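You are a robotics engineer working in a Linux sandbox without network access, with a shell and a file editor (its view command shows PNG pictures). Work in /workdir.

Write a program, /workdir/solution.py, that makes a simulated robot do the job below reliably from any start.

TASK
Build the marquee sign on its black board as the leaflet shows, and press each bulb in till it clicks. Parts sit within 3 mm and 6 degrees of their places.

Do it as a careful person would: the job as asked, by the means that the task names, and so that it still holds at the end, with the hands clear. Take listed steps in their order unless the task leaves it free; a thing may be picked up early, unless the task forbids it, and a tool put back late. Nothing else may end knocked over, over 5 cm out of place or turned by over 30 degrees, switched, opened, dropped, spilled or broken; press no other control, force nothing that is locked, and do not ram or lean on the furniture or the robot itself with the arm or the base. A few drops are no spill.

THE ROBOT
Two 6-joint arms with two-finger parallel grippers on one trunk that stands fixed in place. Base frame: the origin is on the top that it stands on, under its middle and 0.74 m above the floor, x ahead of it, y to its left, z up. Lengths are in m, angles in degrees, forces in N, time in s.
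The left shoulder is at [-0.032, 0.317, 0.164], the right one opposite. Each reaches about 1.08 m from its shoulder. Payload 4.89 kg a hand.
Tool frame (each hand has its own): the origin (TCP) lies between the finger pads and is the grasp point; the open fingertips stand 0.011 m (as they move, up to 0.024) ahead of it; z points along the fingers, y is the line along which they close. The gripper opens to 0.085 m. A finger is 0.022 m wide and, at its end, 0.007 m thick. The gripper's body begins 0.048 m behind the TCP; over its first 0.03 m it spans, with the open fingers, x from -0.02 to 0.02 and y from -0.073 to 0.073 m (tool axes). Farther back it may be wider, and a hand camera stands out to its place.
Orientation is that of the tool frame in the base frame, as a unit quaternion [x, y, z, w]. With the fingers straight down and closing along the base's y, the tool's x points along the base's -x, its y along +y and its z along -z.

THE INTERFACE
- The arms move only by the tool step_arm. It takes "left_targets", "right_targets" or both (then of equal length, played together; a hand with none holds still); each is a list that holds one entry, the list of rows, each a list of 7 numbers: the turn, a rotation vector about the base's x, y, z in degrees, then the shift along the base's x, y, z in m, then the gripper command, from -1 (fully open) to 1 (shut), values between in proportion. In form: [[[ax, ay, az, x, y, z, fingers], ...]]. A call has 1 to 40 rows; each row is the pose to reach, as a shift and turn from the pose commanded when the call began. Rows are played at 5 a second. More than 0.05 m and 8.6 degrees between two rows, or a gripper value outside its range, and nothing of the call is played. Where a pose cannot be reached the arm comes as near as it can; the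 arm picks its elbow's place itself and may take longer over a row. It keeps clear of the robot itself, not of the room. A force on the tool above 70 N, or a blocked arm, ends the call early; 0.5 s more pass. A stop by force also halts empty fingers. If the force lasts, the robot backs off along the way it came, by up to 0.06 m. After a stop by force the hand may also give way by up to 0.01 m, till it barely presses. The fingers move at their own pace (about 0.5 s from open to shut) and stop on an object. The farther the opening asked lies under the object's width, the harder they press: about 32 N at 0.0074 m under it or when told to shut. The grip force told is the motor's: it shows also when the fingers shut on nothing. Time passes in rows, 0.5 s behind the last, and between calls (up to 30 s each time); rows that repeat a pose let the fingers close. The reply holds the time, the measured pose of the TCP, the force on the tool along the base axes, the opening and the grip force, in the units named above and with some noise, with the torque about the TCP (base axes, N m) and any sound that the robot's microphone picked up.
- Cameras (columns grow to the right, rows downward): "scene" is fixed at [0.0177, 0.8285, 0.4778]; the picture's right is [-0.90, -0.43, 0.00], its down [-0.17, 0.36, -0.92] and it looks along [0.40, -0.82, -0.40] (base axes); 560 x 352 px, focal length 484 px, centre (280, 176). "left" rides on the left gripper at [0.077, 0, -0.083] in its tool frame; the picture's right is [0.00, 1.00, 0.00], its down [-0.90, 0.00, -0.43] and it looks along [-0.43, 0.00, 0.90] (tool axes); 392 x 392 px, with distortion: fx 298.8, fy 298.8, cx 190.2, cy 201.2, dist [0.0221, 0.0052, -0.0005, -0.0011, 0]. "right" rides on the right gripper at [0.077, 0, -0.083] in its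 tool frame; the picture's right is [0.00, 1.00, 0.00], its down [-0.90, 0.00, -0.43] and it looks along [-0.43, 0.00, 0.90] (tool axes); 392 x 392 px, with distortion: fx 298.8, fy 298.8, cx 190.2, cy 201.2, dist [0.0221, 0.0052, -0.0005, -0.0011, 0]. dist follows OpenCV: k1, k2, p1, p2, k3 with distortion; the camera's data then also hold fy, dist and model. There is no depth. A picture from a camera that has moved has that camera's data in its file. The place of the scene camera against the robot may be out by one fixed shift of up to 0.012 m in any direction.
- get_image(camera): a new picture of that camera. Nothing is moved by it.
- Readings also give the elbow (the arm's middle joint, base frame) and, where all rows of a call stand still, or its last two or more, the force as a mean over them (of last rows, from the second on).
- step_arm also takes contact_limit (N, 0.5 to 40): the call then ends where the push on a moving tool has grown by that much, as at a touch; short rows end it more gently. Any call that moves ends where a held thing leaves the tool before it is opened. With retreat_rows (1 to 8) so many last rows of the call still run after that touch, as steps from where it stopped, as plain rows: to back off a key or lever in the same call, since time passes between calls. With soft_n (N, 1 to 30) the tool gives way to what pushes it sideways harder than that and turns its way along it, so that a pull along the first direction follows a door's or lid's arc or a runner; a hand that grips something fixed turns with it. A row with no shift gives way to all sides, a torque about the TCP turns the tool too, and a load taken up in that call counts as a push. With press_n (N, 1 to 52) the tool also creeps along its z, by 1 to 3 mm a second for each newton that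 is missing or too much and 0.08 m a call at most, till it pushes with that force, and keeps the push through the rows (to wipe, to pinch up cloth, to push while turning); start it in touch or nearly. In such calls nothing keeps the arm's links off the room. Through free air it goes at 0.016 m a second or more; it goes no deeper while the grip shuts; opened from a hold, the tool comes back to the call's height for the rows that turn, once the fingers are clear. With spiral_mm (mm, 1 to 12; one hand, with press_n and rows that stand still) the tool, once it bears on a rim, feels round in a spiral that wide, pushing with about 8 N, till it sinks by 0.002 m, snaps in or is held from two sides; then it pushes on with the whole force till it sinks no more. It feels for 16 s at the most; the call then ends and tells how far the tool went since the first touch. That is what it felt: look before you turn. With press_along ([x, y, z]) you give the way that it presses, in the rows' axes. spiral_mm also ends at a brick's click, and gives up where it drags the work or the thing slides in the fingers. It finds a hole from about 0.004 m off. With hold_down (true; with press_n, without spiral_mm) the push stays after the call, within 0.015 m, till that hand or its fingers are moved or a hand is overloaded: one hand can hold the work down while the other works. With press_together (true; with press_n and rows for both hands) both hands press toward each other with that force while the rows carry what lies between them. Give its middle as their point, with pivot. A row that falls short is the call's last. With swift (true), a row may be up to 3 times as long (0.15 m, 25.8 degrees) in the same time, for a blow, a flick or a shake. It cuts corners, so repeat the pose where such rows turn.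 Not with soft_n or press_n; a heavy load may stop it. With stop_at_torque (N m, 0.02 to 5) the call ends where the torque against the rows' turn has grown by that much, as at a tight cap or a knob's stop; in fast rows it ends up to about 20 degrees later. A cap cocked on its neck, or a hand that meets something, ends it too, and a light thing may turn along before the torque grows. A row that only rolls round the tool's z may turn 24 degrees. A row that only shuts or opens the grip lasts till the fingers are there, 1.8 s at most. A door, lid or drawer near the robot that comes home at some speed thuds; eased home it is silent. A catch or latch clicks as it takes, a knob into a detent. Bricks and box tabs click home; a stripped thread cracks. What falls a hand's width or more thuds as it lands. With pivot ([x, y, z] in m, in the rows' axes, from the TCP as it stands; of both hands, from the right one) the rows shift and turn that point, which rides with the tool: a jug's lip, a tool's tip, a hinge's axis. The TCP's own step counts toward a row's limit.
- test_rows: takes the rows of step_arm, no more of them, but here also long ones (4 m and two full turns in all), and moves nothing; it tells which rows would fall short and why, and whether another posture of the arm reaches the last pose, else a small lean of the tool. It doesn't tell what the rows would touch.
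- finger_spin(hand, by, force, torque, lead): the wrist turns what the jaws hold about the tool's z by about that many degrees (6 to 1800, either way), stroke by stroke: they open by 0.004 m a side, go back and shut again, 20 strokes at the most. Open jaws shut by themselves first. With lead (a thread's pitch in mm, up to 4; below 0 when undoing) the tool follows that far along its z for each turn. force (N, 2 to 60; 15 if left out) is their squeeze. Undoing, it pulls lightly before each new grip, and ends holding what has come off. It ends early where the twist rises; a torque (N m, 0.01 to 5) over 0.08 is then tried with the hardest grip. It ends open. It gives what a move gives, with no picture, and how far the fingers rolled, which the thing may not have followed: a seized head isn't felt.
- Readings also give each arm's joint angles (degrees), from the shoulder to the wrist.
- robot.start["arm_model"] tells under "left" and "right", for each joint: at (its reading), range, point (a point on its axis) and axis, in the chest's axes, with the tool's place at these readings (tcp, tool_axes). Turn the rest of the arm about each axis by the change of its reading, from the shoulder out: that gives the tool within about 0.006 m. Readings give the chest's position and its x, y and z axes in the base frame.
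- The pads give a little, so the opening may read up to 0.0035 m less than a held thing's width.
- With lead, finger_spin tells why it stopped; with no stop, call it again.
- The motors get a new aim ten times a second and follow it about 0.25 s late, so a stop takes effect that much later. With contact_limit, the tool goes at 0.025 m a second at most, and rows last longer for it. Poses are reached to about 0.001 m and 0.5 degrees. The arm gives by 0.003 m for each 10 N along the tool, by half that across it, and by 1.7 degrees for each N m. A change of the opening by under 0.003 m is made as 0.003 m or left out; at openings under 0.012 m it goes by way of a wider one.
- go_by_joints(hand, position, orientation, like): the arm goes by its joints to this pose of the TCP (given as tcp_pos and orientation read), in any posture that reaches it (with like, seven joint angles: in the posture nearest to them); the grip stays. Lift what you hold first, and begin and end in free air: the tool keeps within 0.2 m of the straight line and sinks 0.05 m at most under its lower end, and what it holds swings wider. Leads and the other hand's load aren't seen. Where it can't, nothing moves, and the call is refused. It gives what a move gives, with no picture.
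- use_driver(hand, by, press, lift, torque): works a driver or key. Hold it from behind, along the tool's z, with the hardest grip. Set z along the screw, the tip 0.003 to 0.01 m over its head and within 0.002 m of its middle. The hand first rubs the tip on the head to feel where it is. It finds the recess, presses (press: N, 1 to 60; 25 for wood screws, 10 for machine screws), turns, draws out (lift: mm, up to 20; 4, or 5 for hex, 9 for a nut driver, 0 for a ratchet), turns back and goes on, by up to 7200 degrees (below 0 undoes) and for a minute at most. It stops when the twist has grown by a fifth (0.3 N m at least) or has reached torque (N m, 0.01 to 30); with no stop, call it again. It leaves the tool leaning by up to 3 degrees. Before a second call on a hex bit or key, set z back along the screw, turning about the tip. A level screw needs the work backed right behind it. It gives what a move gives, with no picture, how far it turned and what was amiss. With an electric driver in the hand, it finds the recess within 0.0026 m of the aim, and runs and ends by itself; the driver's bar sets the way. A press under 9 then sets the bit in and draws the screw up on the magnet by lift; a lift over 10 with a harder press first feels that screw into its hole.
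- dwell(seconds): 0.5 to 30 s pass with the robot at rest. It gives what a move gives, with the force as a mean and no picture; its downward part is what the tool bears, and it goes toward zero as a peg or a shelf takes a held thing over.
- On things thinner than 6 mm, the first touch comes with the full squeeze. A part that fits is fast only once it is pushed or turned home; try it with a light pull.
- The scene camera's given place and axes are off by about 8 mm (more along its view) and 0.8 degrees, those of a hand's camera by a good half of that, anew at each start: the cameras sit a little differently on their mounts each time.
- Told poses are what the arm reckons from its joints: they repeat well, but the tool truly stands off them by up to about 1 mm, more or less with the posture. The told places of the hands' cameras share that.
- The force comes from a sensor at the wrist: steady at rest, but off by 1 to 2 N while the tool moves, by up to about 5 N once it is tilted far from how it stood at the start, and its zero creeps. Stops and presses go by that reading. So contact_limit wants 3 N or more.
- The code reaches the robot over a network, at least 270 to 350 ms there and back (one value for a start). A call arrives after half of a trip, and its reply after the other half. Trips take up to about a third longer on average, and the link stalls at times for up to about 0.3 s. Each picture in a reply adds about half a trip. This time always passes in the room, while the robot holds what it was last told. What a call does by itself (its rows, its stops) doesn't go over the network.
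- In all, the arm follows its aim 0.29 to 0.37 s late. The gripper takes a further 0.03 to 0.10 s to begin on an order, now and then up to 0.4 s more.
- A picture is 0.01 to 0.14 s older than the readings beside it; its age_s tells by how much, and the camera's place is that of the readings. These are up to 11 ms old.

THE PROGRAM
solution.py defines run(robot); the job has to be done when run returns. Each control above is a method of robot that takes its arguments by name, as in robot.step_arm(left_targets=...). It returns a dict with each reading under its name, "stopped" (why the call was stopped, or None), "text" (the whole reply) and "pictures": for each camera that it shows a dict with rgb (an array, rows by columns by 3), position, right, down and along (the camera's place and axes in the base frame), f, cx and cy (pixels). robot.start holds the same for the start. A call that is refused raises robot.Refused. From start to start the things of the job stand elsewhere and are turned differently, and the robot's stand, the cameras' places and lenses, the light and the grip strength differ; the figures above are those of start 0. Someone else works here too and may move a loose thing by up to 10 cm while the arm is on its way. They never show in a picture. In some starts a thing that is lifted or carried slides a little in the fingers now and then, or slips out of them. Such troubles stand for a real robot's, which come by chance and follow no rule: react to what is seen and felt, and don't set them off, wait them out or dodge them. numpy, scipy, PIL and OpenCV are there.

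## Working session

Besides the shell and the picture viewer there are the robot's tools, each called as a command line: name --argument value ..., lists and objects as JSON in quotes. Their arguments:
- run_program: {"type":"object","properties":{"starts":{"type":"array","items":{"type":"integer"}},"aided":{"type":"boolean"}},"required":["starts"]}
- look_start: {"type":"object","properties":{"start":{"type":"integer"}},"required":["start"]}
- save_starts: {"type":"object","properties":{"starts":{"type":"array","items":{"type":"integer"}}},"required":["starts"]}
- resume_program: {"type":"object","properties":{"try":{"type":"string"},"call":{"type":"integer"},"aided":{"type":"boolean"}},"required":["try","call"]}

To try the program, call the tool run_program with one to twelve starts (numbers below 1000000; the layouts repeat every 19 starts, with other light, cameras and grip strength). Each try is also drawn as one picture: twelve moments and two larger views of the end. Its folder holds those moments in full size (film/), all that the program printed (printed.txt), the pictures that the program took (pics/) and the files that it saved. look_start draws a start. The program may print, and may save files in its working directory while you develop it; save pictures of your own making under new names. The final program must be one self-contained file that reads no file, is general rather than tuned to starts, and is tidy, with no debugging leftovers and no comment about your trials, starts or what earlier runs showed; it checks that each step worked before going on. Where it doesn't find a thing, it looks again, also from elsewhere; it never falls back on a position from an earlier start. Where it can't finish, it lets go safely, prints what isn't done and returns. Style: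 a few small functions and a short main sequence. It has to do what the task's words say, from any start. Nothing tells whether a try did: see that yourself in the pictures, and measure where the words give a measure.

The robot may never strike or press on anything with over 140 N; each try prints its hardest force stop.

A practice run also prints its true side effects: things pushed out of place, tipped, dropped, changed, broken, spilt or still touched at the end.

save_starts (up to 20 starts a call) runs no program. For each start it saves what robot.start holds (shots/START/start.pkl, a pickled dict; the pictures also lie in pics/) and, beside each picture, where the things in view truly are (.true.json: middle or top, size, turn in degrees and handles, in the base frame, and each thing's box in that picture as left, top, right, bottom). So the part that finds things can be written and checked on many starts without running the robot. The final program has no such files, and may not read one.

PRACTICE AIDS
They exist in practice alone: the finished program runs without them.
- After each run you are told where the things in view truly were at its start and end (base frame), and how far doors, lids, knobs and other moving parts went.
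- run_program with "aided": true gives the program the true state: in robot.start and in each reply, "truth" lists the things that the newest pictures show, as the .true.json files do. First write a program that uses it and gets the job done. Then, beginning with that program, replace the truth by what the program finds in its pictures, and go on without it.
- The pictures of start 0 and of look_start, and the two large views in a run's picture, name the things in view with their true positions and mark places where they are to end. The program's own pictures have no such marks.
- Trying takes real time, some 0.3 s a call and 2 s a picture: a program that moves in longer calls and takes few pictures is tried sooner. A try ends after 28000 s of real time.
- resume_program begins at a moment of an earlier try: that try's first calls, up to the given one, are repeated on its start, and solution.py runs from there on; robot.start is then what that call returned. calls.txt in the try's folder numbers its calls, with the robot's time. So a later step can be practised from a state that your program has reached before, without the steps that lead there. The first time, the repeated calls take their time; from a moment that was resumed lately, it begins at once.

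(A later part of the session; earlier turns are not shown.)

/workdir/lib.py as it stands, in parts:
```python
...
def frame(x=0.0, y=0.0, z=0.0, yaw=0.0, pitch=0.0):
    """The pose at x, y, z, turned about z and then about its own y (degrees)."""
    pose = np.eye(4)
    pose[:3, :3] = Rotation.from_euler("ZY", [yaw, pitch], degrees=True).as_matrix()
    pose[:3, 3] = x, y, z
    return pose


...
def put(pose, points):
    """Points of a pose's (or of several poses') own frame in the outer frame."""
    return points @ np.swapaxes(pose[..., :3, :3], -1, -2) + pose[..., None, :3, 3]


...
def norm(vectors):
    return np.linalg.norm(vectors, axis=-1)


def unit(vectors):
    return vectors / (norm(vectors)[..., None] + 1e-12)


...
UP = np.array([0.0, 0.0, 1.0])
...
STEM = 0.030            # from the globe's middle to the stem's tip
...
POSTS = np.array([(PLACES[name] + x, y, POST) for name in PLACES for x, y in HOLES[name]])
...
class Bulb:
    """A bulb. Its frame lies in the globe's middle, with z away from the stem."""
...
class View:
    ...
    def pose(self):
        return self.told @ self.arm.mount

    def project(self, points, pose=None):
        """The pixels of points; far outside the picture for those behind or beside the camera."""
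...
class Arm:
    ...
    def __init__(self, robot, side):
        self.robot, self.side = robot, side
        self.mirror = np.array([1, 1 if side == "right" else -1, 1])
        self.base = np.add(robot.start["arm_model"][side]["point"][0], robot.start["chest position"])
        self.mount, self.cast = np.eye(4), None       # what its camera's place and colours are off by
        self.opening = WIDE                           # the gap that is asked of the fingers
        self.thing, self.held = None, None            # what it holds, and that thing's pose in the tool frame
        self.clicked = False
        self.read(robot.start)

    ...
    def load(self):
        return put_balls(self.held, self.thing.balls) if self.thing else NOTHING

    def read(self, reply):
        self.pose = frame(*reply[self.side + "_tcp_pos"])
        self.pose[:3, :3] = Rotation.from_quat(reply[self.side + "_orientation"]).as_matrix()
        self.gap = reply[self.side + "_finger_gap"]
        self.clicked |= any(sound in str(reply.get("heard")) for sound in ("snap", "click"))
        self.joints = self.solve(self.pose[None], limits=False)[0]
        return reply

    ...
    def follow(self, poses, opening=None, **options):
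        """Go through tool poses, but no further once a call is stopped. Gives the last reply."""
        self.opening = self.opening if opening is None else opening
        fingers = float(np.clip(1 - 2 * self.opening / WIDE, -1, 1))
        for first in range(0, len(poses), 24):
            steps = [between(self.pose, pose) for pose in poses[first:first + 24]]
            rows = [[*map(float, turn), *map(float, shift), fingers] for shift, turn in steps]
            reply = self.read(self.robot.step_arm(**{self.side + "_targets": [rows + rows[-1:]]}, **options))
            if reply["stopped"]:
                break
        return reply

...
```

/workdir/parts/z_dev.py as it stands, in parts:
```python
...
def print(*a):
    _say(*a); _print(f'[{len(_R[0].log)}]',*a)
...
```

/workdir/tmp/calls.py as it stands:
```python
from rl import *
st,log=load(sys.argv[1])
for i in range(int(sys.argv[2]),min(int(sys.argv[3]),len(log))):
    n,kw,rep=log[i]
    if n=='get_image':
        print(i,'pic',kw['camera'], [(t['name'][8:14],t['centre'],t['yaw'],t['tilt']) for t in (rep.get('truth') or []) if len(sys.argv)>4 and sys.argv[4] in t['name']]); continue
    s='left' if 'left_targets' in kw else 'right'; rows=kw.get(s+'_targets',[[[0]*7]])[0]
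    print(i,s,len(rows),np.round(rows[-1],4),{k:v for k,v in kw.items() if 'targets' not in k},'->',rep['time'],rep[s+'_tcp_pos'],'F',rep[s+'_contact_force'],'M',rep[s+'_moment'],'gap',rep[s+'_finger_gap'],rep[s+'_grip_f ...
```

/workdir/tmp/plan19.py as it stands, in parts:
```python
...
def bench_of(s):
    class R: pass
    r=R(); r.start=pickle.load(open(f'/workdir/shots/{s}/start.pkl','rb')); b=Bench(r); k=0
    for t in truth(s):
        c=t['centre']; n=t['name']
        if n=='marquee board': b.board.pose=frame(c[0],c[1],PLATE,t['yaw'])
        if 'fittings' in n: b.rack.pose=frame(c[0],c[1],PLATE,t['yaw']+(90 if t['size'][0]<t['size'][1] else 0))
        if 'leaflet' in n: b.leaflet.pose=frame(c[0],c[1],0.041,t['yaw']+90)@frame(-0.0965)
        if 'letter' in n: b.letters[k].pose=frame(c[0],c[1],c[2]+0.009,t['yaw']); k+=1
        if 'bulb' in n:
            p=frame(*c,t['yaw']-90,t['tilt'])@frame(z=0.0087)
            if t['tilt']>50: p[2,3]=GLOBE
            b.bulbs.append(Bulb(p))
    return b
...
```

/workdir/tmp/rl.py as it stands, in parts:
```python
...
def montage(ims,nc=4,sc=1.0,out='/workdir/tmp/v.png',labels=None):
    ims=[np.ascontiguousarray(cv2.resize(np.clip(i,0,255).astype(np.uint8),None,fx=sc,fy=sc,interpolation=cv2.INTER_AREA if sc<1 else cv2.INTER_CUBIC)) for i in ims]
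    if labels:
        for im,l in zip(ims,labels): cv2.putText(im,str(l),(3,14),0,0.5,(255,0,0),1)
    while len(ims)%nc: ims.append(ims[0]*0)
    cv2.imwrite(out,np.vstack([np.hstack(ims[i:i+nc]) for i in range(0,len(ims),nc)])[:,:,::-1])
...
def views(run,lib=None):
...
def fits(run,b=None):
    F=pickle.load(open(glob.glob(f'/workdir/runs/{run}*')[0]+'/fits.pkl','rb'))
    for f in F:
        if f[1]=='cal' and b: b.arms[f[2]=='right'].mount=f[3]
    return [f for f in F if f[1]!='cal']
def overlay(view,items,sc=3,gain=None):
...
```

```bash
cd /workdir/tmp; sed -n '/set_bulb 0/,$p' ../runs/008_start0/trace.txt; python3 calls.py 008_start0 88 94;python3 calls.py 008_start0 103 110; sed -n '1,$p' ../runs/008_start11/trace.txt | cut -c1-150
```

```text
[79] set_bulb 0
[81]    track rack share 0.98 n 116 moved [-0.7  0.4  0.2] [0. 0. 0.]
[81] take bulb right ease 0.0052 w 0.0256 sp 0.012 at [ 0.2464 -0.3915  0.0356] [0.8 0.  0. ] known 12
[84]    take bulb share 0.92 n 63 moved [-0.3  0.  -0. ] [-0.   0.3 -0. ]
[89]    bring bulb share 0.96 n 54 moved [-1.  -0.2  0.5] [-0.2 -0.4 -0. ]
[89]    bring board share 0.79 n 126 moved [-0.1 -1.9  0.3] [-0.1  0.2  0.1]
[91]    bring bulb share 0.93 n 55 moved [-1.   0.   0.1] [-0.7 -2.3  0. ]
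[91]    bring board share 0.68 n 131 moved [ 0.  -2.2  0. ] [0.  0.2 0.1]
[92]    stop: stopped in row 6 (right hand): the force on the tool changed by as much as was asked; the  | heard None
[93]    stop: stopped in row 13 (right hand): it sank and bears again, or is held from two sides; the co | heard snap
[93] let_go [0.3961 0.0652 0.0497] [73.8  0.9 -5. ] gap 0.0244
[95] set_bulb 1
[97]    track rack share 1.00 n 101 moved [0.4 0.3 0.4] [ 0.  0. -0.]
[97] take bulb right ease 0.0053 w 0.0256 sp 0.012 at [ 0.246  -0.3331  0.0357] [0.8 0.  0. ] known 11
[99]    take bulb share 0.77 n 63 moved [-0.1 -0.   0. ] [-0.1  0.  -0. ]
[104]    bring bulb share 0.90 n 54 moved [ 0.1 -0.8 -0.3] [-0.5 -0.  -0. ]
[104]    bring board share 0.79 n 186 moved [-0.4 -1.5  0.9] [-0.3  0.3  0.1]
[106]    bring bulb share 0.83 n 55 moved [-1.3 -0.1  1. ] [-0.1 -1.2  0. ]
[106]    bring board share 0.66 n 164 moved [-0.5 -1.3  1.2] [-0.3 -0.1  0.2]
[107]    stop: stopped in row 5 (right hand): the force on the tool changed by as much as was asked; the  | heard None
[108]    stop: stopped in row 13 (right hand): it sank and bears again, or is held from two sides; the co | heard None
[108] Trying again: the bulb did not click
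[108] recover 
[109] lay_down right
[109] Not done: 0 letters and 11 bulbs, because there is no room to put the bulb.
[109] lay_down right
[109] The right hand stays where it is: there is no room to put the bulb
88 pic right []
89 right 12 [-0.0669  0.5732  0.1298  0.0003 -0.0014 -0.0306  1.    ] {'contact_limit': 6} -> 250.7 [0.3859, 0.0717, 0.0855] F [-0.8, 3.2, 1.0] M [-0.34, -0.04, -0.18] gap 0.0248 32.2  
90 pic right []
91 right 8 [ 1.0549  2.2731  0.1771  0.0016 -0.0011 -0.0146  1.    ] {'contact_limit': 4} -> 253.3 [0.3874, 0.0698, 0.0781] F [-0.9, 3.4, 0.9] M [-0.39, -0.08, -0.17] gap 0.0248 31.7 stopped in row 6 (right hand): the force on the tool changed by as much as was asked; the commanded pose now lies on the row's line, as far along as the tool got 
92 right 13 [0. 0. 0. 0. 0. 0. 1.] {'press_n': 30, 'press_along': [0, 0, -1], 'spiral_mm': 4} -> 258.3 [0.387, 0.0711, 0.0608] F [-0.2, 3.1, 3.3] M [-0.33, 0.0, -0.2] gap 0.0244 31.6 stopped in row 13 (right hand): it sank and bears again, or is held from two sides; the commanded pose is now the measured one snap
93 right 4 [0.     0.     0.     0.     0.     0.     0.1906] {} -> 260.2 [0.387, 0.0711, 0.0608] F [-0.8, 3.5, 1.4] M [-0.34, 0.0, -0.21] gap 0.0348 0.0  
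103 pic right []
104 right 12 [ 0.298   0.287   0.3416 -0.0003 -0.0002 -0.03    1.    ] {'contact_limit': 6} -> 289.2 [0.3044, 0.1186, 0.0858] F [-0.3, 2.3, 0.9] M [-0.27, 0.01, -0.18] gap 0.0252 31.9  
105 pic right []
106 right 7 [-0.0398  0.9019 -0.0487  0.0006  0.0002 -0.0144  1.    ] {'contact_limit': 4} -> 291.7 [0.3053, 0.1192, 0.079] F [0.1, 2.5, 0.9] M [-0.27, 0.02, -0.17] gap 0.0252 32.2 stopped in row 5 (right hand): the force on the tool changed by as much as was asked; the commanded pose now lies on the row's line, as far along as the tool got 
107 right 13 [0. 0. 0. 0. 0. 0. 1.] {'press_n': 30, 'press_along': [0, 0, -1], 'spiral_mm': 4} -> 308.8 [0.3085, 0.1182, 0.0681] F [-0.1, 2.8, 2.3] M [-0.34, -0.04, -0.22] gap 0.0244 32.3 stopped in row 13 (right hand): it sank and bears again, or is held from two sides; the commanded pose is now the measured one 
108 right 3 [0.   0.   0.   0.   0.   0.04 1.  ] {} -> 310.4 [0.3086, 0.1183, 0.108] F [-0.1, 2.4, 0.6] M [-0.26, 0.01, -0.21] gap 0.0244 32.5  
109 left 4 [-0.1367  0.0871  0.0419  0.0005  0.0008 -0.     -1.    ] {} -> 313.7 [0.5092, 0.481, 0.329] F [0.3, -1.2, 0.5] M [0.18, 0.03, 0.01] gap 0.0852 0.1  
[8] find board [0.3501 0.0209 0.018 ] [-89.9   0.    0. ]
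[8] find leaflet [0.533 0.027 0.041] [-3.  0.  0.]
[19] cal right [ 0.0015 -0.0013 -0.0107] [ 0.1 -0.5 -0.1] board [0.3496 0.0205 0.018 ] [-90.   0.   0.]
[30] cal left [ 0.0016 -0.0029  0.0073] [-0.6 -0.2 -0.3] board [0.35   0.0201 0.018 ] [-89.4   0.    0. ]
[30] find leaflet [0.527 0.027 0.041] [0. 0. 0.]
[30] find rack [ 0.3502 -0.2839  0.018 ] [0.1 0.  0. ]
[30] find orange letter [0.427  0.2761 0.0327] [-90.5   2.1  -1.5]
[30] find purple letter [0.2204 0.3472 0.027 ] [-171.1    0.3   -0.3]
[30] find green letter [0.4009 0.4283 0.0271] [41.5 -1.6 -0. ]
[32]    track orange letter share 0.82 n 218 moved [-0.9 -1.3 -3.6] [-1.5 -1.6  0.1]
[32] take orange letter left ease 0.0059 w 0.0250 sp 0.012 at [0.4261 0.2748 0.0291] [-90.4   0.6   0.1] known 11
[34]    take orange letter share 0.75 n 174 moved [-0.1  0.1  0.6] [-0.6  0.2 -0. ]
[39]    bring orange letter share 0.77 n 110 moved [ 0.3 -0.2  0.2] [-0.   0.   1.2]
[39]    bring board share 0.99 n 79 moved [0.7 0.3 0.3] [-0.2 -0.   0. ]
[41]    bring orange letter share 0.78 n 110 moved [-0.1  0.1 -0.3] [ 0.   0.  -0.1]
[41]    bring board share 1.00 n 43 moved [0.4 0.5 0.3] [ 0. -0.  0.]
[42] let_go [0.3497 0.1307 0.0344] [-89.7   0.1  -0.1] gap 0.0248
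[46]    track orange letter share 0.68 n 218 moved [ 0.5 -0.3  1.5] [-1.6  1.7  0.1]
[46]    track board share 0.97 n 365 moved [ 1.  -0.2  0.4] [-0. -0. -0.]
[48]    track purple letter share 0.97 n 191 moved [0.4 0.8 2. ] [ 0.1 -0.7  0.1]
[48] take purple letter right ease 0.0049 w 0.0290 sp 0.012 at [0.2208 0.348  0.029 ] [-171.1    1.1   -0.3] known 11
[53]    take purple letter share 0.76 n 159 moved [0.1 0.7 0.5] [-1.4  0.3 -0.2]
[58]    bring purple letter share 0.90 n 115 moved [-0.4 -0.  -0.6] [ 0.7 -1.2 -0.1]
[58]    bring board share 0.96 n 186 moved [-1.5  0.7  0.1] [ 0.1  0.3 -0.5]
[60]    bring purple letter share 0.91 n 113 moved [ 0.2 -0.1  0. ] [-0.1  0.   0. ]
[60]    bring board share 0.94 n 113 moved [-1.2  0.8  0.5] [ 0.1  0.1 -0.5]
[61] let_go [0.3501 0.0208 0.0344] [90.3  0.1  0.1] gap 0.0287
[65]    track purple letter share 1.00 n 191 moved [-0.3 -0.3 -1. ] [ 0.9 -0.3 -0.1]
[65]    track board share 0.99 n 538 moved [-1.   0.4 -0.1] [ 0.   0.  -0.5]
[68]    track green letter share 0.99 n 191 moved [ 0.9 -0.7  1.7] [-0.8  1.   0.2]
[68] take green letter left ease 0.0058 w 0.0290 sp 0.012 at [0.4018 0.4276 0.0288] [41.7 -0.3  0.1] known 11
[70]    take green letter share 0.92 n 161 moved [-0.  -0.2  0.1] [-0.1  0.4 -0.1]
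[76]    bring green letter share 0.86 n 99 moved [ 0.5 -0.1  0.3] [-0.   0.   0.6]
[76]    bring board share 1.00 n 35 moved [-1.4 -0.4  0.2] [-0.   0.   0.5]
[78]    bring green letter share 0.85 n 98 moved [-0.3  0.1  0.3] [ 0.1 -0.   0.1]
[78]    bring board share 1.00 n 31 moved [-1.7 -0.1  0.2] [-0.   0.   0.6]
[79] let_go [ 0.3496 -0.0894  0.035 ] [-89.   -0.1  -0. ] gap 0.0287
[83]    track green letter share 0.99 n 191 moved [ 0.2 -0.4 -0.4] [ 1.2 -0.8 -0. ]
[83]    track board share 0.97 n 367 moved [-0.8 -0.   0.4] [ 0.  -0.   0.5]
[83] set_bulb 0
[85]    track rack share 0.99 n 101 moved [0.6 1.  0.6] [0.  0.  0.5]
[85] take bulb left ease 0.0055 w 0.0256 sp 0.012 at [ 0.2646 -0.3418  0.0361] [0.6 0.  0. ] known 11
[85] Trying again: there is no free way
[85] recover 
[87]    track board share 1.00 n 579 moved [1.1 0.1 0.1] [ 0.1 -0.  -0. ]
[89]    track rack share 1.00 n 193 moved [-0.3 -0.8  0.3] [ 0.   0.  -0.5]
[89] set_bulb 0
[91]    track rack share 1.00 n 96 moved [0.5 0.3 0.1] [-0.  0. -0.]
[91] take bulb right ease 0.0053 w 0.0256 sp 0.012 at [ 0.264  -0.2834  0.0359] [0.1 0.  0. ] known 12
[93]    take bulb share 0.98 n 63 moved [-0. -0. -0.] [-0.1  0.1 -0. ]
[99]    bring bulb share 0.94 n 55 moved [ 1.2  0.5 -0. ] [ 0.4 -0.8 -0. ]
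[99]    bring board share 0.81 n 137 moved [-0.8  0.6 -0.3] [ 0.1  0.4 -0.5]
[101]    bring bulb share 0.87 n 55 moved [-0.1 -0.2  0.1] [-0.4  0.1  0. ]
[101]    bring board share 0.70 n 141 moved [-1.1  0.4 -0.1] [-0.   0.1 -0.6]
[102]    stop: stopped in row 7 (right hand): the force on the tool changed by as much as was asked; the  | heard None
[103]    stop: stopped in row 13 (right hand): it sank and bears again, or is held from two sides; the co | heard snap
[103] let_go [0.3974 0.164  0.0544] [59.5 -0.8 -2.9] gap 0.0248
[105] set_bulb 1
[107]    track rack share 1.00 n 178 moved [-0.1 -0.2  0.1] [ 0.  0. -0.]
[107] take bulb right ease 0.0054 w 0.0256 sp 0.012 at [ 0.3221 -0.3417  0.036 ] [0.1 0.  0. ] known 11
[109]    take bulb share 0.90 n 63 moved [-0.  -0.  -0.2] [-0.1  0.2 -0. ]
[114]    bring bulb share 0.95 n 55 moved [-0.7  0.7  0.8] [ 0.1 -1.3  0. ]
[114]    bring board share 0.81 n 188 moved [-2.   0.3  0.2] [-0.2  0.2 -0.6]
[116]    bring bulb share 0.75 n 55 moved [-0.3  0.   0. ] [-0.2  0.6 -0. ]
[116]    bring board share 0.79 n 164 moved [-1.7  0.2  0.1] [-0.   0.  -0.5]
[117]    stop: stopped in row 7 (right hand): the force on the tool changed by as much as was asked; the  | heard None
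[118]    stop: stopped in row 13 (right hand): it sank and bears again, or is held from two sides; the co | heard snap
[118] let_go [0.302  0.1642 0.0546] [75.  -1.9 -3.2] gap 0.0245
[120] set_bulb 2
[122]    track rack share 1.00 n 160 moved [0.2 0.  0.2] [-0.  0.  0.]
[122] take bulb right ease 0.0054 w 0.0256 sp 0.012 at [ 0.3222 -0.2835  0.036 ] [0.1 0.  0. ] known 10
[124]    take bulb share 0.93 n 63 moved [-0.  -0.  -0.1] [-0.1  0.1 -0. ]
[129]    bring bulb share 0.95 n 55 moved [0.4 1.1 0. ] [ 0.1  0.9 -0. ]
[129]    bring board share 0.70 n 191 moved [-1.3  0.1 -0.1] [ 0.   0.2 -0.4]
[131]    bring bulb share 0.99 n 55 moved [0.1 0.  0.4] [-0.2  0.4  0. ]
[131]    bring board share 0.66 n 186 moved [-1.2  0.   0.1] [-0.1  0.3 -0.5]
[132]    stop: stopped in row 7 (right hand): the force on the tool changed by as much as was asked; the  | heard None
[133]    stop: stopped in row 13 (right hand): it sank and bears again, or is held from two sides; the co | heard snap
[133] let_go [0.377  0.0975 0.0546] [60.  -2.9 -2.1] gap 0.0252
[135] set_bulb 3
[137]    track rack share 1.00 n 131 moved [-0.  -0.2  0.2] [-0.  0.  0.]
[137] take bulb right ease 0.0054 w 0.0256 sp 0.012 at [ 0.3222 -0.2258  0.0358] [0.1 0.  0. ] known 9
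[139]    take bulb share 0.96 n 63 moved [0.1 0.2 0.1] [-0.1  0.  -0. ]
[144]    bring bulb share 0.92 n 53 moved [-0.2  1.3 -0.1] [ 0.1  1.2 -0. ]
[144]    bring board share 0.75 n 194 moved [-1.6 -0.3  0.1] [-0.2  0.2 -0.5]
[146]    bring bulb share 0.67 n 52 moved [-0.1  0.5 -0.1] [-1.1  0.6  0. ]
[146]    bring board share 0.67 n 174 moved [-1.8 -0.1  0.7] [-0.3 -0.2 -0.6]
[147]    stop: stopped in row 7 (right hand): the force on the tool changed by as much as was asked; the  | heard None
[148]    stop: stopped in row 13 (right hand): it sank and bears again, or is held from two sides; the co | heard snap
[148] let_go [0.3224 0.0975 0.054 ] [59.6 -4.7 -2.1] gap 0.0241
[150] set_bulb 4
[152]    track rack share 1.00 n 119 moved [-0.3  0.6 -0.1] [-0.  0.  0.]
[152] take bulb right ease 0.0056 w 0.0256 sp 0.012 at [ 0.4379 -0.3409  0.0363] [ 0.1 -0.   0. ] known 8
[154]    take bulb share 0.95 n 63 moved [-0.1  0.  -0.3] [0.1 0.2 0. ]
[159]    bring bulb share 0.77 n 47 moved [-0.9 -0.2  0.4] [2.4 1.2 0. ]
[159]    bring board share 0.78 n 223 moved [-0.5 -0.9  0. ] [-0.2 -0.1 -0.6]
[161]    bring bulb share 0.58 n 52 moved [ 0.2 -0.4  0.2] [-0.7 -0.2  0. ]
[161]    bring board share 0.75 n 207 moved [-0.4 -0.7  0.4] [-0.3 -0.1 -0.6]
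[162]    stop: stopped in row 6 (right hand): the force on the tool changed by as much as was asked; the  | heard None
[163]    stop: stopped in row 13 (right hand): it sank and bears again, or is held from two sides; the co | heard snap
[163] let_go [0.3498 0.0533 0.0551] [60.2 -0.9  2. ] gap 0.0245
[165] set_bulb 5
[167]    track rack share 1.00 n 95 moved [-0.   0.2  0.1] [ 0.  0. -0.]
[167] take bulb right ease 0.0054 w 0.0256 sp 0.012 at [ 0.2638 -0.341   0.0363] [ 0. -0.  0.] known 7
[169]    take bulb share 0.95 n 63 moved [-0.5 -0.3  0.1] [-0.2  0.3  0. ]
[174]    bring bulb share 0.84 n 49 moved [-0.4 -0.6  0.2] [ 2.1  0.7 -0. ]
[174]    bring board share 0.80 n 225 moved [ 0.1 -1.1  0.2] [-0.2 -0.1 -0.5]
[176]    bring bulb share 0.89 n 55 moved [-0.6  0.2  0.1] [ 0.5  0.5 -0. ]
[176]    bring board share 0.79 n 208 moved [-0.2 -1.   0.4] [-0.3 -0.2 -0.5]
[177]    stop: stopped in row 5 (right hand): the force on the tool changed by as much as was asked; the  | heard None
[178]    stop: stopped in row 13 (right hand): it sank and bears again, or is held from two sides; the co | heard snap
[178] let_go [0.3975 0.0205 0.0553] [0.1 1.2 2.4] gap 0.0245
[180] set_bulb 6
[182]    track rack share 0.96 n 57 moved [-0.2  2.4 -0. ] [ 0.  -0.  -0.1]
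[182] take bulb right ease 0.0054 w 0.0188 sp 0.012 at [ 0.2961 -0.4078  0.0127] [120.   82.  -10.7] known 6
[184]    take bulb share 0.84 n 73 moved [-0.2 -0.2 -0.1] [ 0.1 -0.   0.5]
[186] Trying again: the fingers met something on the way to the bulb
[186] recover 
[188]    track board share 0.97 n 389 moved [-1.  -0.4 -0.1] [ 0.   0.  -0.5]
[190]    track rack share 1.00 n 201 moved [-0.6 -0.7  0.3] [ 0.  0. -0.]
[190] set_bulb 6
[192]    track rack share 1.00 n 56 moved [ 0.6 -4.2  0. ] [-0. -0. -0.]
[192] take bulb right ease 0.0054 w 0.0256 sp 0.012 at [ 0.4682 -0.1493  0.0122] [-20.   82.   -6.1] known 6
[194]    take bulb share 0.77 n 71 moved [ 0.1  0.3 -0.4] [-0.1 -0.2  0.3]
[197] lay_down right
[199]    stop: stopped in row 17 (right hand): the force on the tool changed by as much as was asked; the | heard None
[199] let_go [ 0.4083 -0.2547  0.0291] [-30.2  81.7  -0. ] gap 0.0252
[203]    track rack share 1.00 n 144 moved [ 0.3 -0.5  0.4] [0. 0. 0.]
[203] take bulb right ease 0.0045 w 0.0256 sp 0.012 at [ 0.409  -0.2541  0.0304] [-40.   82.   -9.2] known 6
[205]    take bulb share 0.92 n 73 moved [ 0.2  0.3 -1.9] [-0.1 -0.1  0.4]
[210]    bring bulb share 0.90 n 48 moved [-4.1  1.4  0.5] [ 2.8 -1.6 -0. ]
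[210]    bring board share 0.80 n 229 moved [-1.4  0.9  0.2] [0.1 0.1 0.1]
[212]    bring bulb share 0.69 n 49 moved [ 0.8  0.1 -0.3] [ 0.9 -5.1  0. ]
[212]    bring board share 0.83 n 186 moved [-1.8  1.1  0.5] [0.1 0.3 0.1]
[214]    bring bulb share 0.80 n 51 moved [ 0.5  0.2 -0.4] [ 0.1 -0.8 -0. ]
[214]    bring board share 0.82 n 170 moved [-1.2  1.3  0.4] [0.1 0.2 0.1]
[215]    stop: stopped in row 5 (right hand): the force on the tool changed by as much as was asked; the  | heard None
[216] Trying again: the bulb did not click
[216] recover 
[217] lay_down right
[217] Not done: 0 letters and 6 bulbs, because there is no room to put the bulb.
[217] lay_down right
[217] The right hand stays where it is: there is no room to put the bulb
```

```bash
cd /workdir/tmp && cat > hov.py <<'EOF'
from rl import *
from lib import *
run=sys.argv[1]; b,V=views(run); F=fits(run,b); byc={v.call:v for v in V}; ims=[]; lab=[]
want=[int(c) for c in sys.argv[2:]]
for k,f in enumerate(F):
    if f[1]=='bring' and f[2]=='bulb':
        v=byc[f[0]-1]; bd=F[k+1][4]; p=f[4]; c=p[:3,3]-0.0087*p[:3,2]; tip=p[:3,3]-STEM*p[:3,2]
        posts=put(bd,POSTS); post=posts[norm(posts-tip).argmin()]
        s=unit((tip-v.pose[:3,3])*(1,1,0)); l=np.cross(UP,s); A=np.array([s,l,UP])
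        T=[t for t in v.truth or [] if 'bulb' in t['name'] and norm(np.array(t['centre'])-c)<0.02]; B=[t for t in v.truth or [] if t['name']=='marquee board']
        txt=f'{v.call} share {f[5]:.2f} est tilt {np.degrees(A@p[:3,2])[:2].round(1)} tip-post {(A@(tip-post)*1000).round(1)}'
        if T: txt+=f' | true tilt {T[0]["tilt"]} est-true centre {(A@(c-T[0]["centre"])*1000).round(1)}'
        if B: txt+=f' post est-true {(A@(post-put(frame(*B[0]["centre"][:2],0.018,B[0]["yaw"]),POSTS)[norm(posts-tip).argmin()])*1000).round(1)}'
        print(txt)
        if v.call in want:
            u=Bulb(p); u.upright=False; im=overlay(v,[(u,p),(b.board,bd)],4); x,y=(v.project(tip[None])[0]*4).astype(int)
            ims.append(im[max(y-260,0):max(y-260,0)+640,x-260:x+260]); lab.append(v.call)
if ims: montage(ims,min(3,len(ims)),labels=lab)
EOF
python3 hov.py 008_start11 209 211 213; cp v.png v1.png; python3 hov.py 008_start0 90 103 105; python3 -c "
import cv2,numpy as np; cv2.imwrite('v.png',np.vstack([cv2.imread('v.png'),cv2.imread('v1.png')]))"; python3 calls.py 008_start11 182 187; python3 calls.py 008_start11 204 217
```

```text
98 share 0.94 est tilt [-0.5 -0.3] tip-post [ 0.4  0.8 37.2] | true tilt 1 est-true centre [ 0.6  1.1 -0.9] post est-true [-0.6  1.  -0.4]
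100 share 0.87 est tilt [0.1 0. ] tip-post [ 0.  -0.1  6.9] | true tilt 1 est-true centre [ 0.3  0.2 -0.1] post est-true [-0.7  0.7 -0.3]
113 share 0.95 est tilt [-1.   0.3] tip-post [ 0.4  0.2 37.2] | true tilt 0 est-true centre [0.3 0.4 0.4] post est-true [-1.5  1.1 -0.1]
115 share 0.75 est tilt [0.6 0.2] tip-post [-0.7  0.   7.5] | true tilt 1 est-true centre [-0.   1.  -0.2] post est-true [-1.6  0.9 -0. ]
128 share 0.95 est tilt [ 0.8 -0.2] tip-post [ 1.4  1.1 37.8] | true tilt 0 est-true centre [ 0.2  0.5 -0.1] post est-true [-1.   0.9 -0.2]
130 share 0.99 est tilt [0.7 0.1] tip-post [-0.2  0.2  6.6] | true tilt 0 est-true centre [ 0.5  1.2 -0.2] post est-true [-0.7  0.8 -0.2]
143 share 0.92 est tilt [ 1.  -0.6] tip-post [ 1.1  0.7 36.6] | true tilt 0 est-true centre [ 0.9  0.4 -0.3] post est-true [-1.   1.  -0.2]
145 share 0.67 est tilt [1.2 0.3] tip-post [-0.5  0.1  6.7] | true tilt 1 est-true centre [ 0.7  0.6 -0.7] post est-true [-1.1  1.3  0.3]
158 share 0.77 est tilt [-2.7  0.5] tip-post [ 2.7 -0.3 37.7] | true tilt 1 est-true centre [ 1.   0.6 -0.2] post est-true [-0.2  0.5 -0.1]
160 share 0.58 est tilt [ 1.  -0.5] tip-post [-0.9  0.7  6.4] | true tilt 3 est-true centre [0.6 0.1 0.9] post est-true [-0.1  0.4  0.2]
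173 share 0.84 est tilt [-2.5  0.3] tip-post [ 2.4 -0.1 36.9] | true tilt 0 est-true centre [ 0.5 -0.3  0.5] post est-true [-0.7  0.1  0.3]
175 share 0.89 est tilt [-0.2 -0.3] tip-post [0.2 0.4 6.6] | true tilt 3 est-true centre [0.8 0.5 0.4] post est-true [-0.4  0.3  0.5]
209 share 0.90 est tilt [-1.5 -2.8] tip-post [-2.   2.4 37.2] | true tilt 3 est-true centre [-0.2  1.  -0.2] post est-true [-2.1  0.7  0.4]
211 share 0.69 est tilt [-5.2 -0.9] tip-post [4.  0.4 6.3] | true tilt 0 est-true centre [1.1 0.9 0.2] post est-true [-2.5  0.8  0.7]
213 share 0.80 est tilt [-0.5 -0.2] tip-post [ 0.6 -0.3  7.3] | true tilt 5 est-true centre [ 1.9  0.7 -0.9] post est-true [-2.   1.   0.5]
88 share 0.96 est tilt [-0.3 -0.1] tip-post [-0.5  1.3 37.7] | true tilt 1 est-true centre [ 1.6 -0.7 -0.2] post est-true [-1.  -0.9 -0.2]
90 share 0.93 est tilt [-2.3  0.1] tip-post [-0.1  0.3  7.3] | true tilt 1 est-true centre [ 0.3 -1.3  0.2] post est-true [-0.8 -1.1 -0.4]
103 share 0.90 est tilt [-0.1  0.6] tip-post [ 0.5 -0.1 37. ] | true tilt 0 est-true centre [ 1.3 -0.5 -0.7] post est-true [-1.9 -0.8 -0.1]
105 share 0.83 est tilt [-1.   0.2] tip-post [ 0.  -0.2  6.9] | true tilt 1 est-true centre [-0.  -0.5  0.7] post est-true [-2.4 -0.5  0.5]
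182 right 20 [   4.182   -29.5076 -107.406    -0.0035   -0.0475   -0.0513    0.2753] {} -> 483.3 [0.3093, -0.4262, 0.0731] F [0.7, 0.8, 0.6] M [-0.13, 0.11, 0.02] gap 0.0308 0.1  
183 pic right []
184 right 18 [ 0.0714 -0.0974  0.5708  0.0014  0.0006 -0.0446  0.2753] {'contact_limit': 5} -> 488.3 [0.3104, -0.4256, 0.0323] F [0.9, 0.2, 0.9] M [-0.03, 0.13, 0.04] gap 0.0308 0.1  
185 right 3 [ 0.0792 -0.0927 -0.0931 -0.0007 -0.0008  0.0412  0.2753] {} -> 489.8 [0.3095, -0.4257, 0.073] F [0.6, 0.2, -0.3] M [-0.02, 0.08, 0.0] gap 0.0308 0.0  
186 right 16 [16.9217 19.3025  8.9456  0.0666  0.4243  0.1669 -1.    ] {} -> 494.5 [0.3767, -0.0015, 0.24] F [-0.2, 1.0, 0.4] M [-0.14, -0.02, 0.07] gap 0.0847 0.1  
204 pic right []
205 right 18 [ 0.0588 -0.3075  0.7893 -0.0284  0.0172 -0.0327  0.1153] {'contact_limit': 5} -> 545.1 [0.418, -0.2584, 0.0417] F [-0.8, 1.6, 2.3] M [-0.05, 0.06, 0.15] gap 0.0381 0.0  
206 right 4 [0. 0. 0. 0. 0. 0. 1.] {} -> 547.1 [0.4187, -0.2583, 0.0424] F [1.1, 2.1, 2.3] M [0.02, 0.05, 0.08] gap 0.0248 43.8  
207 right 2 [0.   0.   0.   0.   0.   0.03 1.  ] {} -> 548.4 [0.4177, -0.2588, 0.0713] F [0.1, 1.6, -0.8] M [-0.11, 0.15, 0.15] gap 0.0248 43.6  
208 right 19 [-20.522  -80.383   26.0946  -0.1293   0.2792   0.0449   1.    ] {} -> 553.4 [0.2883, 0.0208, 0.1163] F [0.6, -0.3, 0.1] M [0.04, 0.05, 0.04] gap 0.0248 43.7  
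209 pic right []
210 right 12 [-2.6778  1.6503  0.3412  0.0032 -0.0004 -0.0299  1.    ] {'contact_limit': 6} -> 557.4 [0.2916, 0.0204, 0.0862] F [0.9, -0.1, -0.2] M [0.02, 0.07, 0.03] gap 0.0248 44.1  
211 pic right []
212 right 13 [-0.7442  5.4645 -0.0473 -0.      0.0002  0.0016  1.    ] {'contact_limit': 6} -> 561.5 [0.2919, 0.0202, 0.0883] F [1.0, 0.0, 0.2] M [-0.01, 0.11, 0.01] gap 0.0248 43.6  
213 pic right []
214 right 7 [-0.0798  0.6902 -0.0797 -0.0001  0.0004 -0.0149  1.    ] {'contact_limit': 4} -> 564.0 [0.2922, 0.0206, 0.0802] F [0.5, 0.2, 0.7] M [-0.02, 0.0, 0.0] gap 0.0248 43.7 stopped in row 5 (right hand): the force on the tool changed by as much as was asked; the commanded pose now lies on the row's line, as far along as the tool got 
215 right 13 [0. 0. 0. 0. 0. 0. 1.] {'press_n': 30, 'press_along': [0, 0, -1], 'spiral_mm': 4} -> 581.5 [0.2903, 0.0192, 0.0761] F [-6.0, 5.0, 6.9] M [0.23, 0.29, 0.04] gap 0.0234 43.4  
216 right 3 [0.   0.   0.   0.   0.   0.04 1.  ] {} -> 583.1 [0.2929, 0.0169, 0.1139] F [1.1, -0.2, -0.5] M [0.02, 0.09, -0.01] gap 0.0234 44.3  
```

View /workdir/tmp/v.png

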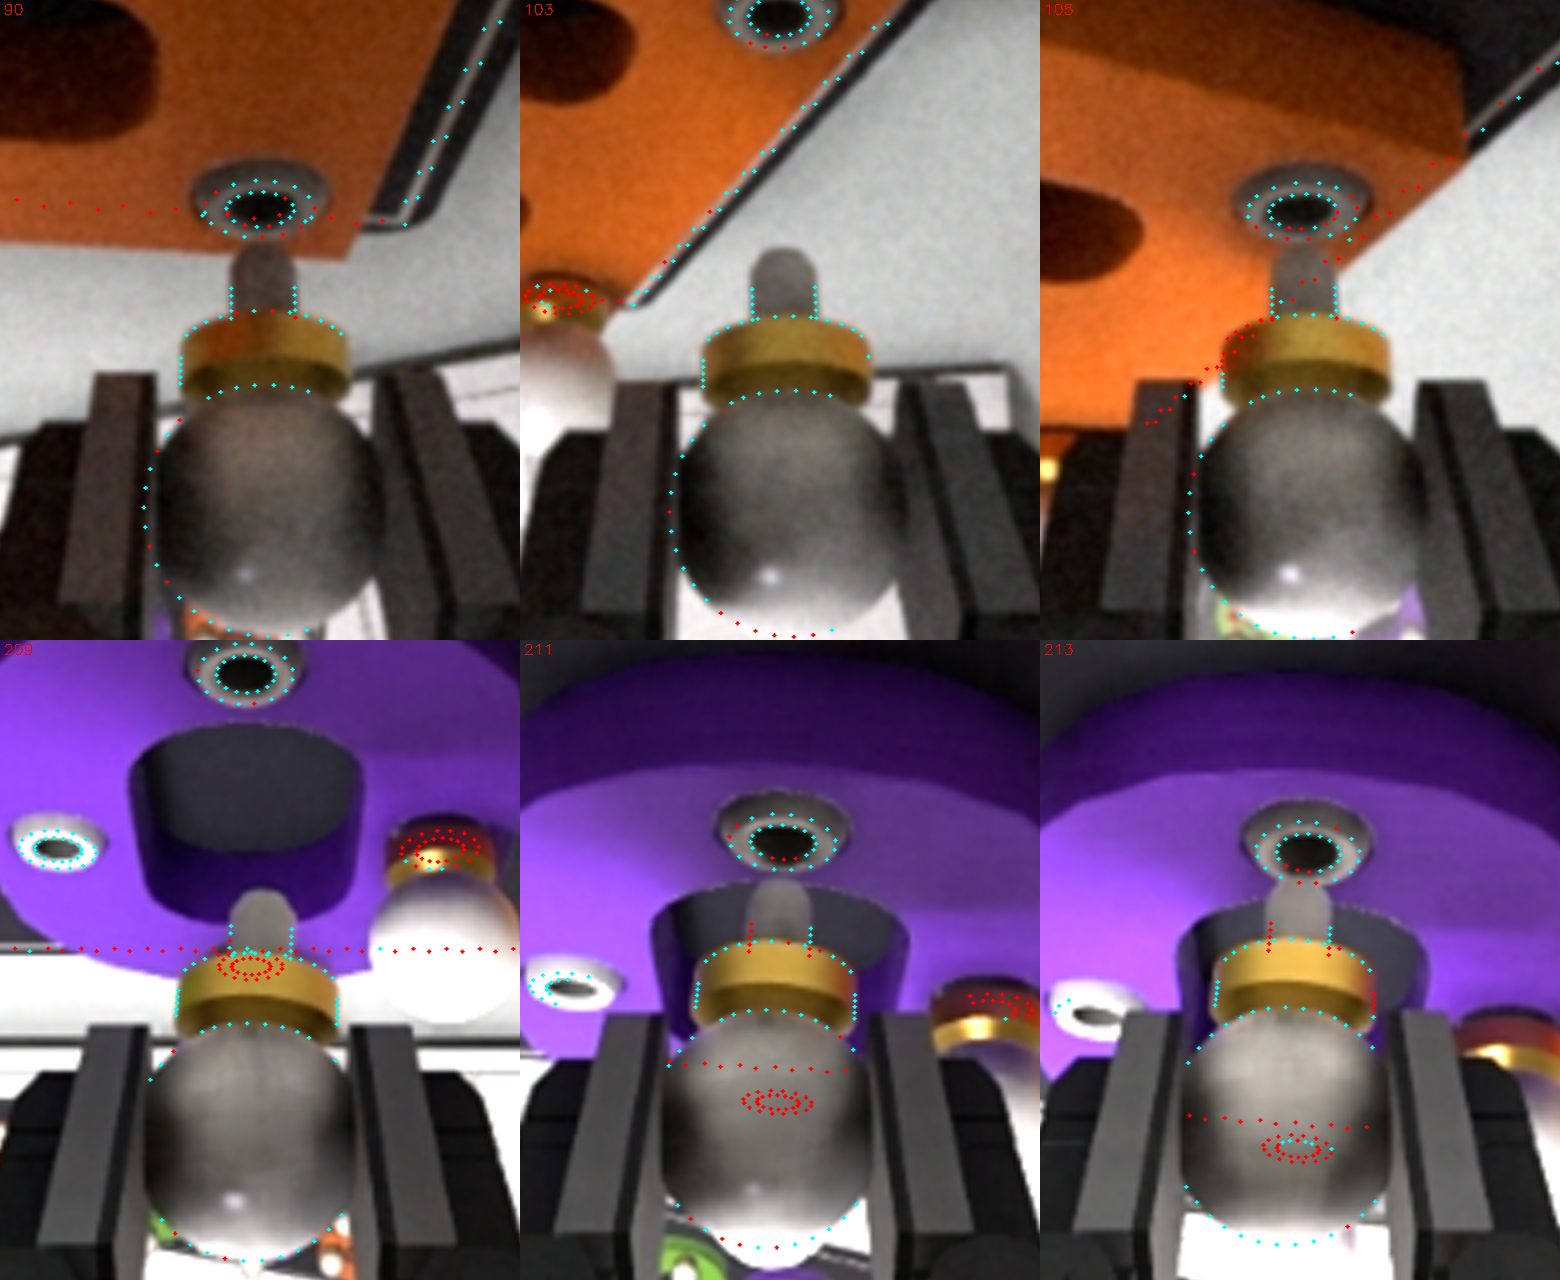

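```bash
cd /workdir/tmp && python3 - <<'EOF'
from rl import *
from lib import *
st,log=load('008_start11')
print(log[184][2]['text']); print(log[215][2]['text'][:500]); print(log[103-1][2]['text'][:400])
for run in ('008_start11','008_start0'):
    st,log=load(run)
    for i,(n,kw,rep) in enumerate(log):
        if kw.get('spiral_mm'):
            s='left' if 'left_targets' in kw else 'right'
            z0=log[i-3][2][s+'_tcp_pos'][2]; goal=z0+log[i-1][1][s+'_targets'][0][-1][5]-0.004
            print(i,'contact',round((log[i-1][2][s+'_tcp_pos'][2]-goal)*1000,1),'final',round((rep[s+'_tcp_pos'][2]-goal)*1000,1),'shift',(np.subtract(rep[s+'_tcp_pos'],log[i-1][2][s+'_tcp_pos'])*1000).round(1),round(rep['time']-log[i-1][2]['time'],1),rep.get('heard'))
print(st['arm_model']['right'])
EOF
python3 calls.py 008_start11 192 204 bulb | cut -c1-330
```

```text
time: 488.3
left_tcp_pos: [0.5084, 0.4812, 0.3291]
left_orientation: [-0.218, 0.976, 0.0, 0.002]
left_contact_force: [-0.4, 0.1, -0.2]
left_moment: [-0.02, -0.05, -0.01]
left_finger_gap: 0.0851
left_grip_force: 0.0
left_joint angles: [-25.0, -8.2, 0.0, 100.2, 92.2, 90.0, 0.2]
left_elbow: [0.0082, 0.388, 0.5851]
right_tcp_pos: [0.3104, -0.4256, 0.0323]
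right_orientation: [0.413, 0.911, 0.011, 0.006]
right_contact_force: [0.9, 0.2, 0.9]
right_moment: [-0.03, 0.13, 0.04]
right_finger_gap: 0.0308
right_grip_force: 0.1
right_joint angles: [-35.2, -23.1, 0.0, 159.0, 136.3, 88.6, 13.7]
right_elbow: [-0.0721, -0.3181, 0.5552]
right hand out of reach, approached as far as the arm can: row 17 (row 17: the arm would meet the robot's body; short by 0.003 m and 0.0 degrees)
right joints allow a turn about the tool's z of: [160.0, -180.0]
chest position: [-0.0001, -0.0, 0.1639]
chest axes: [[1.0, 0.0, 0.0], [0.0, 1.0, 0.0], [0.0, 0.0, 1.0]]
time: 581.5
left_tcp_pos: [0.5084, 0.4812, 0.3291]
left_orientation: [-0.218, 0.976, 0.0, 0.002]
left_contact_force: [-0.7, -0.6, 0.1]
left_mean force: [-0.74, -0.47, 0.04]
left_moment: [0.07, -0.11, -0.01]
left_finger_gap: 0.0851
left_grip_force: 0.1
left_joint angles: [-25.0, -8.2, 0.0, 100.2, 92.2, 90.0, 0.2]
left_elbow: [0.0082, 0.388, 0.5851]
right_tcp_pos: [0.2903, 0.0192, 0.0761]
right_orientation: [-0.016, 0.972, -0.032, 0.234]
right_contact_force: [-6.0, 5.0, 6.9]
right_mean force: [0.7
time: 277.0
left_tcp_pos: [0.5084, 0.4813, 0.3291]
left_orientation: [-0.218, 0.976, 0.0, 0.002]
left_contact_force: [0.0, -0.2, -0.1]
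left_mean force: [0.03, -0.17, -0.29]
left_moment: [0.04, -0.02, 0.0]
left_finger_gap: 0.0851
left_grip_force: 0.0
left_joint angles: [-25.0, -8.2, 0.0, 100.2, 92.2, 90.0, 0.2]
left_elbow: [0.0082, 0.388, 0.5851]
right_tcp_pos: [0.3841, 0.1637, 0.0658]
right_orient
102 contact 9.0 final -1.3 shift [  0.    0.  -10.3] 3.9 snap
117 contact 9.0 final -1.4 shift [ -0.6   0.  -10.4] 4.0 snap
132 contact 9.6 final -1.5 shift [  0.2   0.1 -11.1] 4.2 snap
147 contact 8.3 final -2.7 shift [  0.   -0.4 -11. ] 4.8 snap
162 contact 11.0 final -1.0 shift [  0.3  -0.4 -12. ] 4.2 snap
177 contact 11.4 final -1.1 shift [ -0.1   0.3 -12.5] 6.5 snap
215 contact 10.8 final 6.7 shift [-1.9 -1.4 -4.1] 17.5 None
92 contact 11.2 final -6.1 shift [ -0.4   1.3 -17.3] 5.0 snap
107 contact 11.6 final 0.7 shift [  3.2  -1.  -10.9] 17.1 None
{'at': [-71.67, -9.15, 0.0, 109.12, 99.98, 89.98, -71.67], 'range': [[-170.0, 170.0], [-95.0, 112.0], [0.0, 0.0], [2.0, 164.0], [-66.0, 273.0], [-170.0, 170.0], [-175.0, 175.0]], 'point': [[0.06, -0.42, 0.0], [0.191, -0.3766, 0.0], [0.191, -0.3766, 0.0], [0.0454, -0.3537, 0.4196], [0.1668, -0.7202, 0.3517], [0.2874, -0.6802, 0.3517], [0.3188, -0.7752, 0.2517]], 'axis': [[0.0, 0.0, 1.0], [0.9493, 0.3145, 0.0], [0.0, 0.0, 0.0], [0.9493, 0.3145, 0.0], [-0.9493, -0.3145, 0.0], [-0.3145, 0.9493, -0.0001], [0.0003, 0.0, -1.0]], 'slides': [False, False, False, False, False, False, False], 'tcp': [0.3189, -0.7751, 0.1097], 'tool_axes': [[-1.0, 0.0, -0.0003], [0.0, 1.0, 0.0], [0.0003, 0.0, -1.0]]}
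192 right 9 [-11.9795 -22.4783  25.5299  -0.0301   0.0234  -0.0521   0.1153] {} -> 511.1 [0.4624, -0.1475, 0.0731] F [0.6, 0.7, 0.2] M [-0.11, 0.08, 0.0] gap 0.0381 0.1  
193 pic right [('lb', [0.236, -0.142, 0.011], -66.0, 82), ('lb', [0.397, 0.164, 0.046], -32.0, 0), ('lb', [0.398, 0.02, 0.046], -93.0, 0), ('lb', [0.323, 0.096, 0.046], -31.0, 1), ('lb', [0.377, 0.097, 0.046], -30.0, 0), ('lb', [0.303, 0.164, 0.046], -17.0, 0), ('lb', [0.275, -0.176, 0.011], 84.0, 82), ('lb', [0.513, -0.249, 0.0
194 right 18 [-0.3249 -0.0024  0.4375  0.      0.0002 -0.0458  0.1153] {'contact_limit': 5} -> 516.3 [0.4628, -0.1471, 0.0267] F [0.3, -0.5, 0.2] M [0.05, 0.04, 0.03] gap 0.0381 0.0  
195 right 4 [0. 0. 0. 0. 0. 0. 1.] {} -> 518.3 [0.4628, -0.1471, 0.0267] F [0.0, -0.3, 0.2] M [0.02, 0.02, 0.02] gap 0.0252 43.9  
196 right 2 [0.   0.   0.   0.   0.   0.03 1.  ] {} -> 519.6 [0.4622, -0.1473, 0.0565] F [0.2, -0.1, 0.2] M [0.02, 0.05, 0.0] gap 0.0252 44.1  
197 right 7 [  0.8792  -0.1895 -16.3214  -0.0588  -0.1043   0.0293   1.    ] {} -> 522.8 [0.404, -0.2517, 0.0858] F [0.1, 0.2, -0.4] M [-0.03, 0.02, 0.01] gap 0.0252 43.5  
198 right 17 [-0.3469 -0.2988 -0.3325 -0.0006  0.0001 -0.043   1.    ] {'contact_limit': 4} -> 527.2 [0.4035, -0.2516, 0.044] F [0.7, 0.1, 0.8] M [-0.02, 0.08, 0.01] gap 0.0252 44.1 stopped in row 17 (right hand): the force on the tool changed by as much as was asked; the commanded pose now lies on the row's line, as far along a
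199 right 4 [0.     0.     0.     0.     0.     0.     0.1718] {} -> 529.2 [0.4035, -0.2516, 0.044] F [0.6, 0.1, 0.4] M [0.0, 0.09, 0.01] gap 0.0357 0.0  
200 right 2 [ 0.      0.      0.     -0.0001  0.0002  0.035   0.1718] {} -> 530.5 [0.4034, -0.2515, 0.0788] F [0.1, 0.5, -0.2] M [-0.09, 0.03, -0.01] gap 0.0357 0.1  
201 right 9 [ 18.7273  18.3445 -29.4096   0.0218  -0.0324   0.0622  -1.    ] {} -> 534.9 [0.4253, -0.2835, 0.1414] F [-0.1, 0.4, -0.4] M [-0.01, 0.02, 0.0] gap 0.0851 0.1  
202 pic right [('lb', [0.236, -0.142, 0.011], -66.0, 82), ('lb', [0.397, 0.164, 0.046], -32.0, 0), ('lb', [0.398, 0.02, 0.046], -93.0, 0), ('lb', [0.323, 0.096, 0.046], -31.0, 1), ('lb', [0.377, 0.097, 0.046], -30.0, 0), ('lb', [0.303, 0.164, 0.046], -17.0, 0), ('lb', [0.275, -0.176, 0.011], 84.0, 82), ('lb', [0.513, -0.249, 0.0
203 right 9 [14.6385 16.3023 28.2881  0.0212  0.0081 -0.0669  0.1153] {} -> 539.9 [0.4465, -0.2759, 0.0747] F [-0.4, 1.0, 0.3] M [-0.07, 0.0, 0.08] gap 0.0381 0.1  
```

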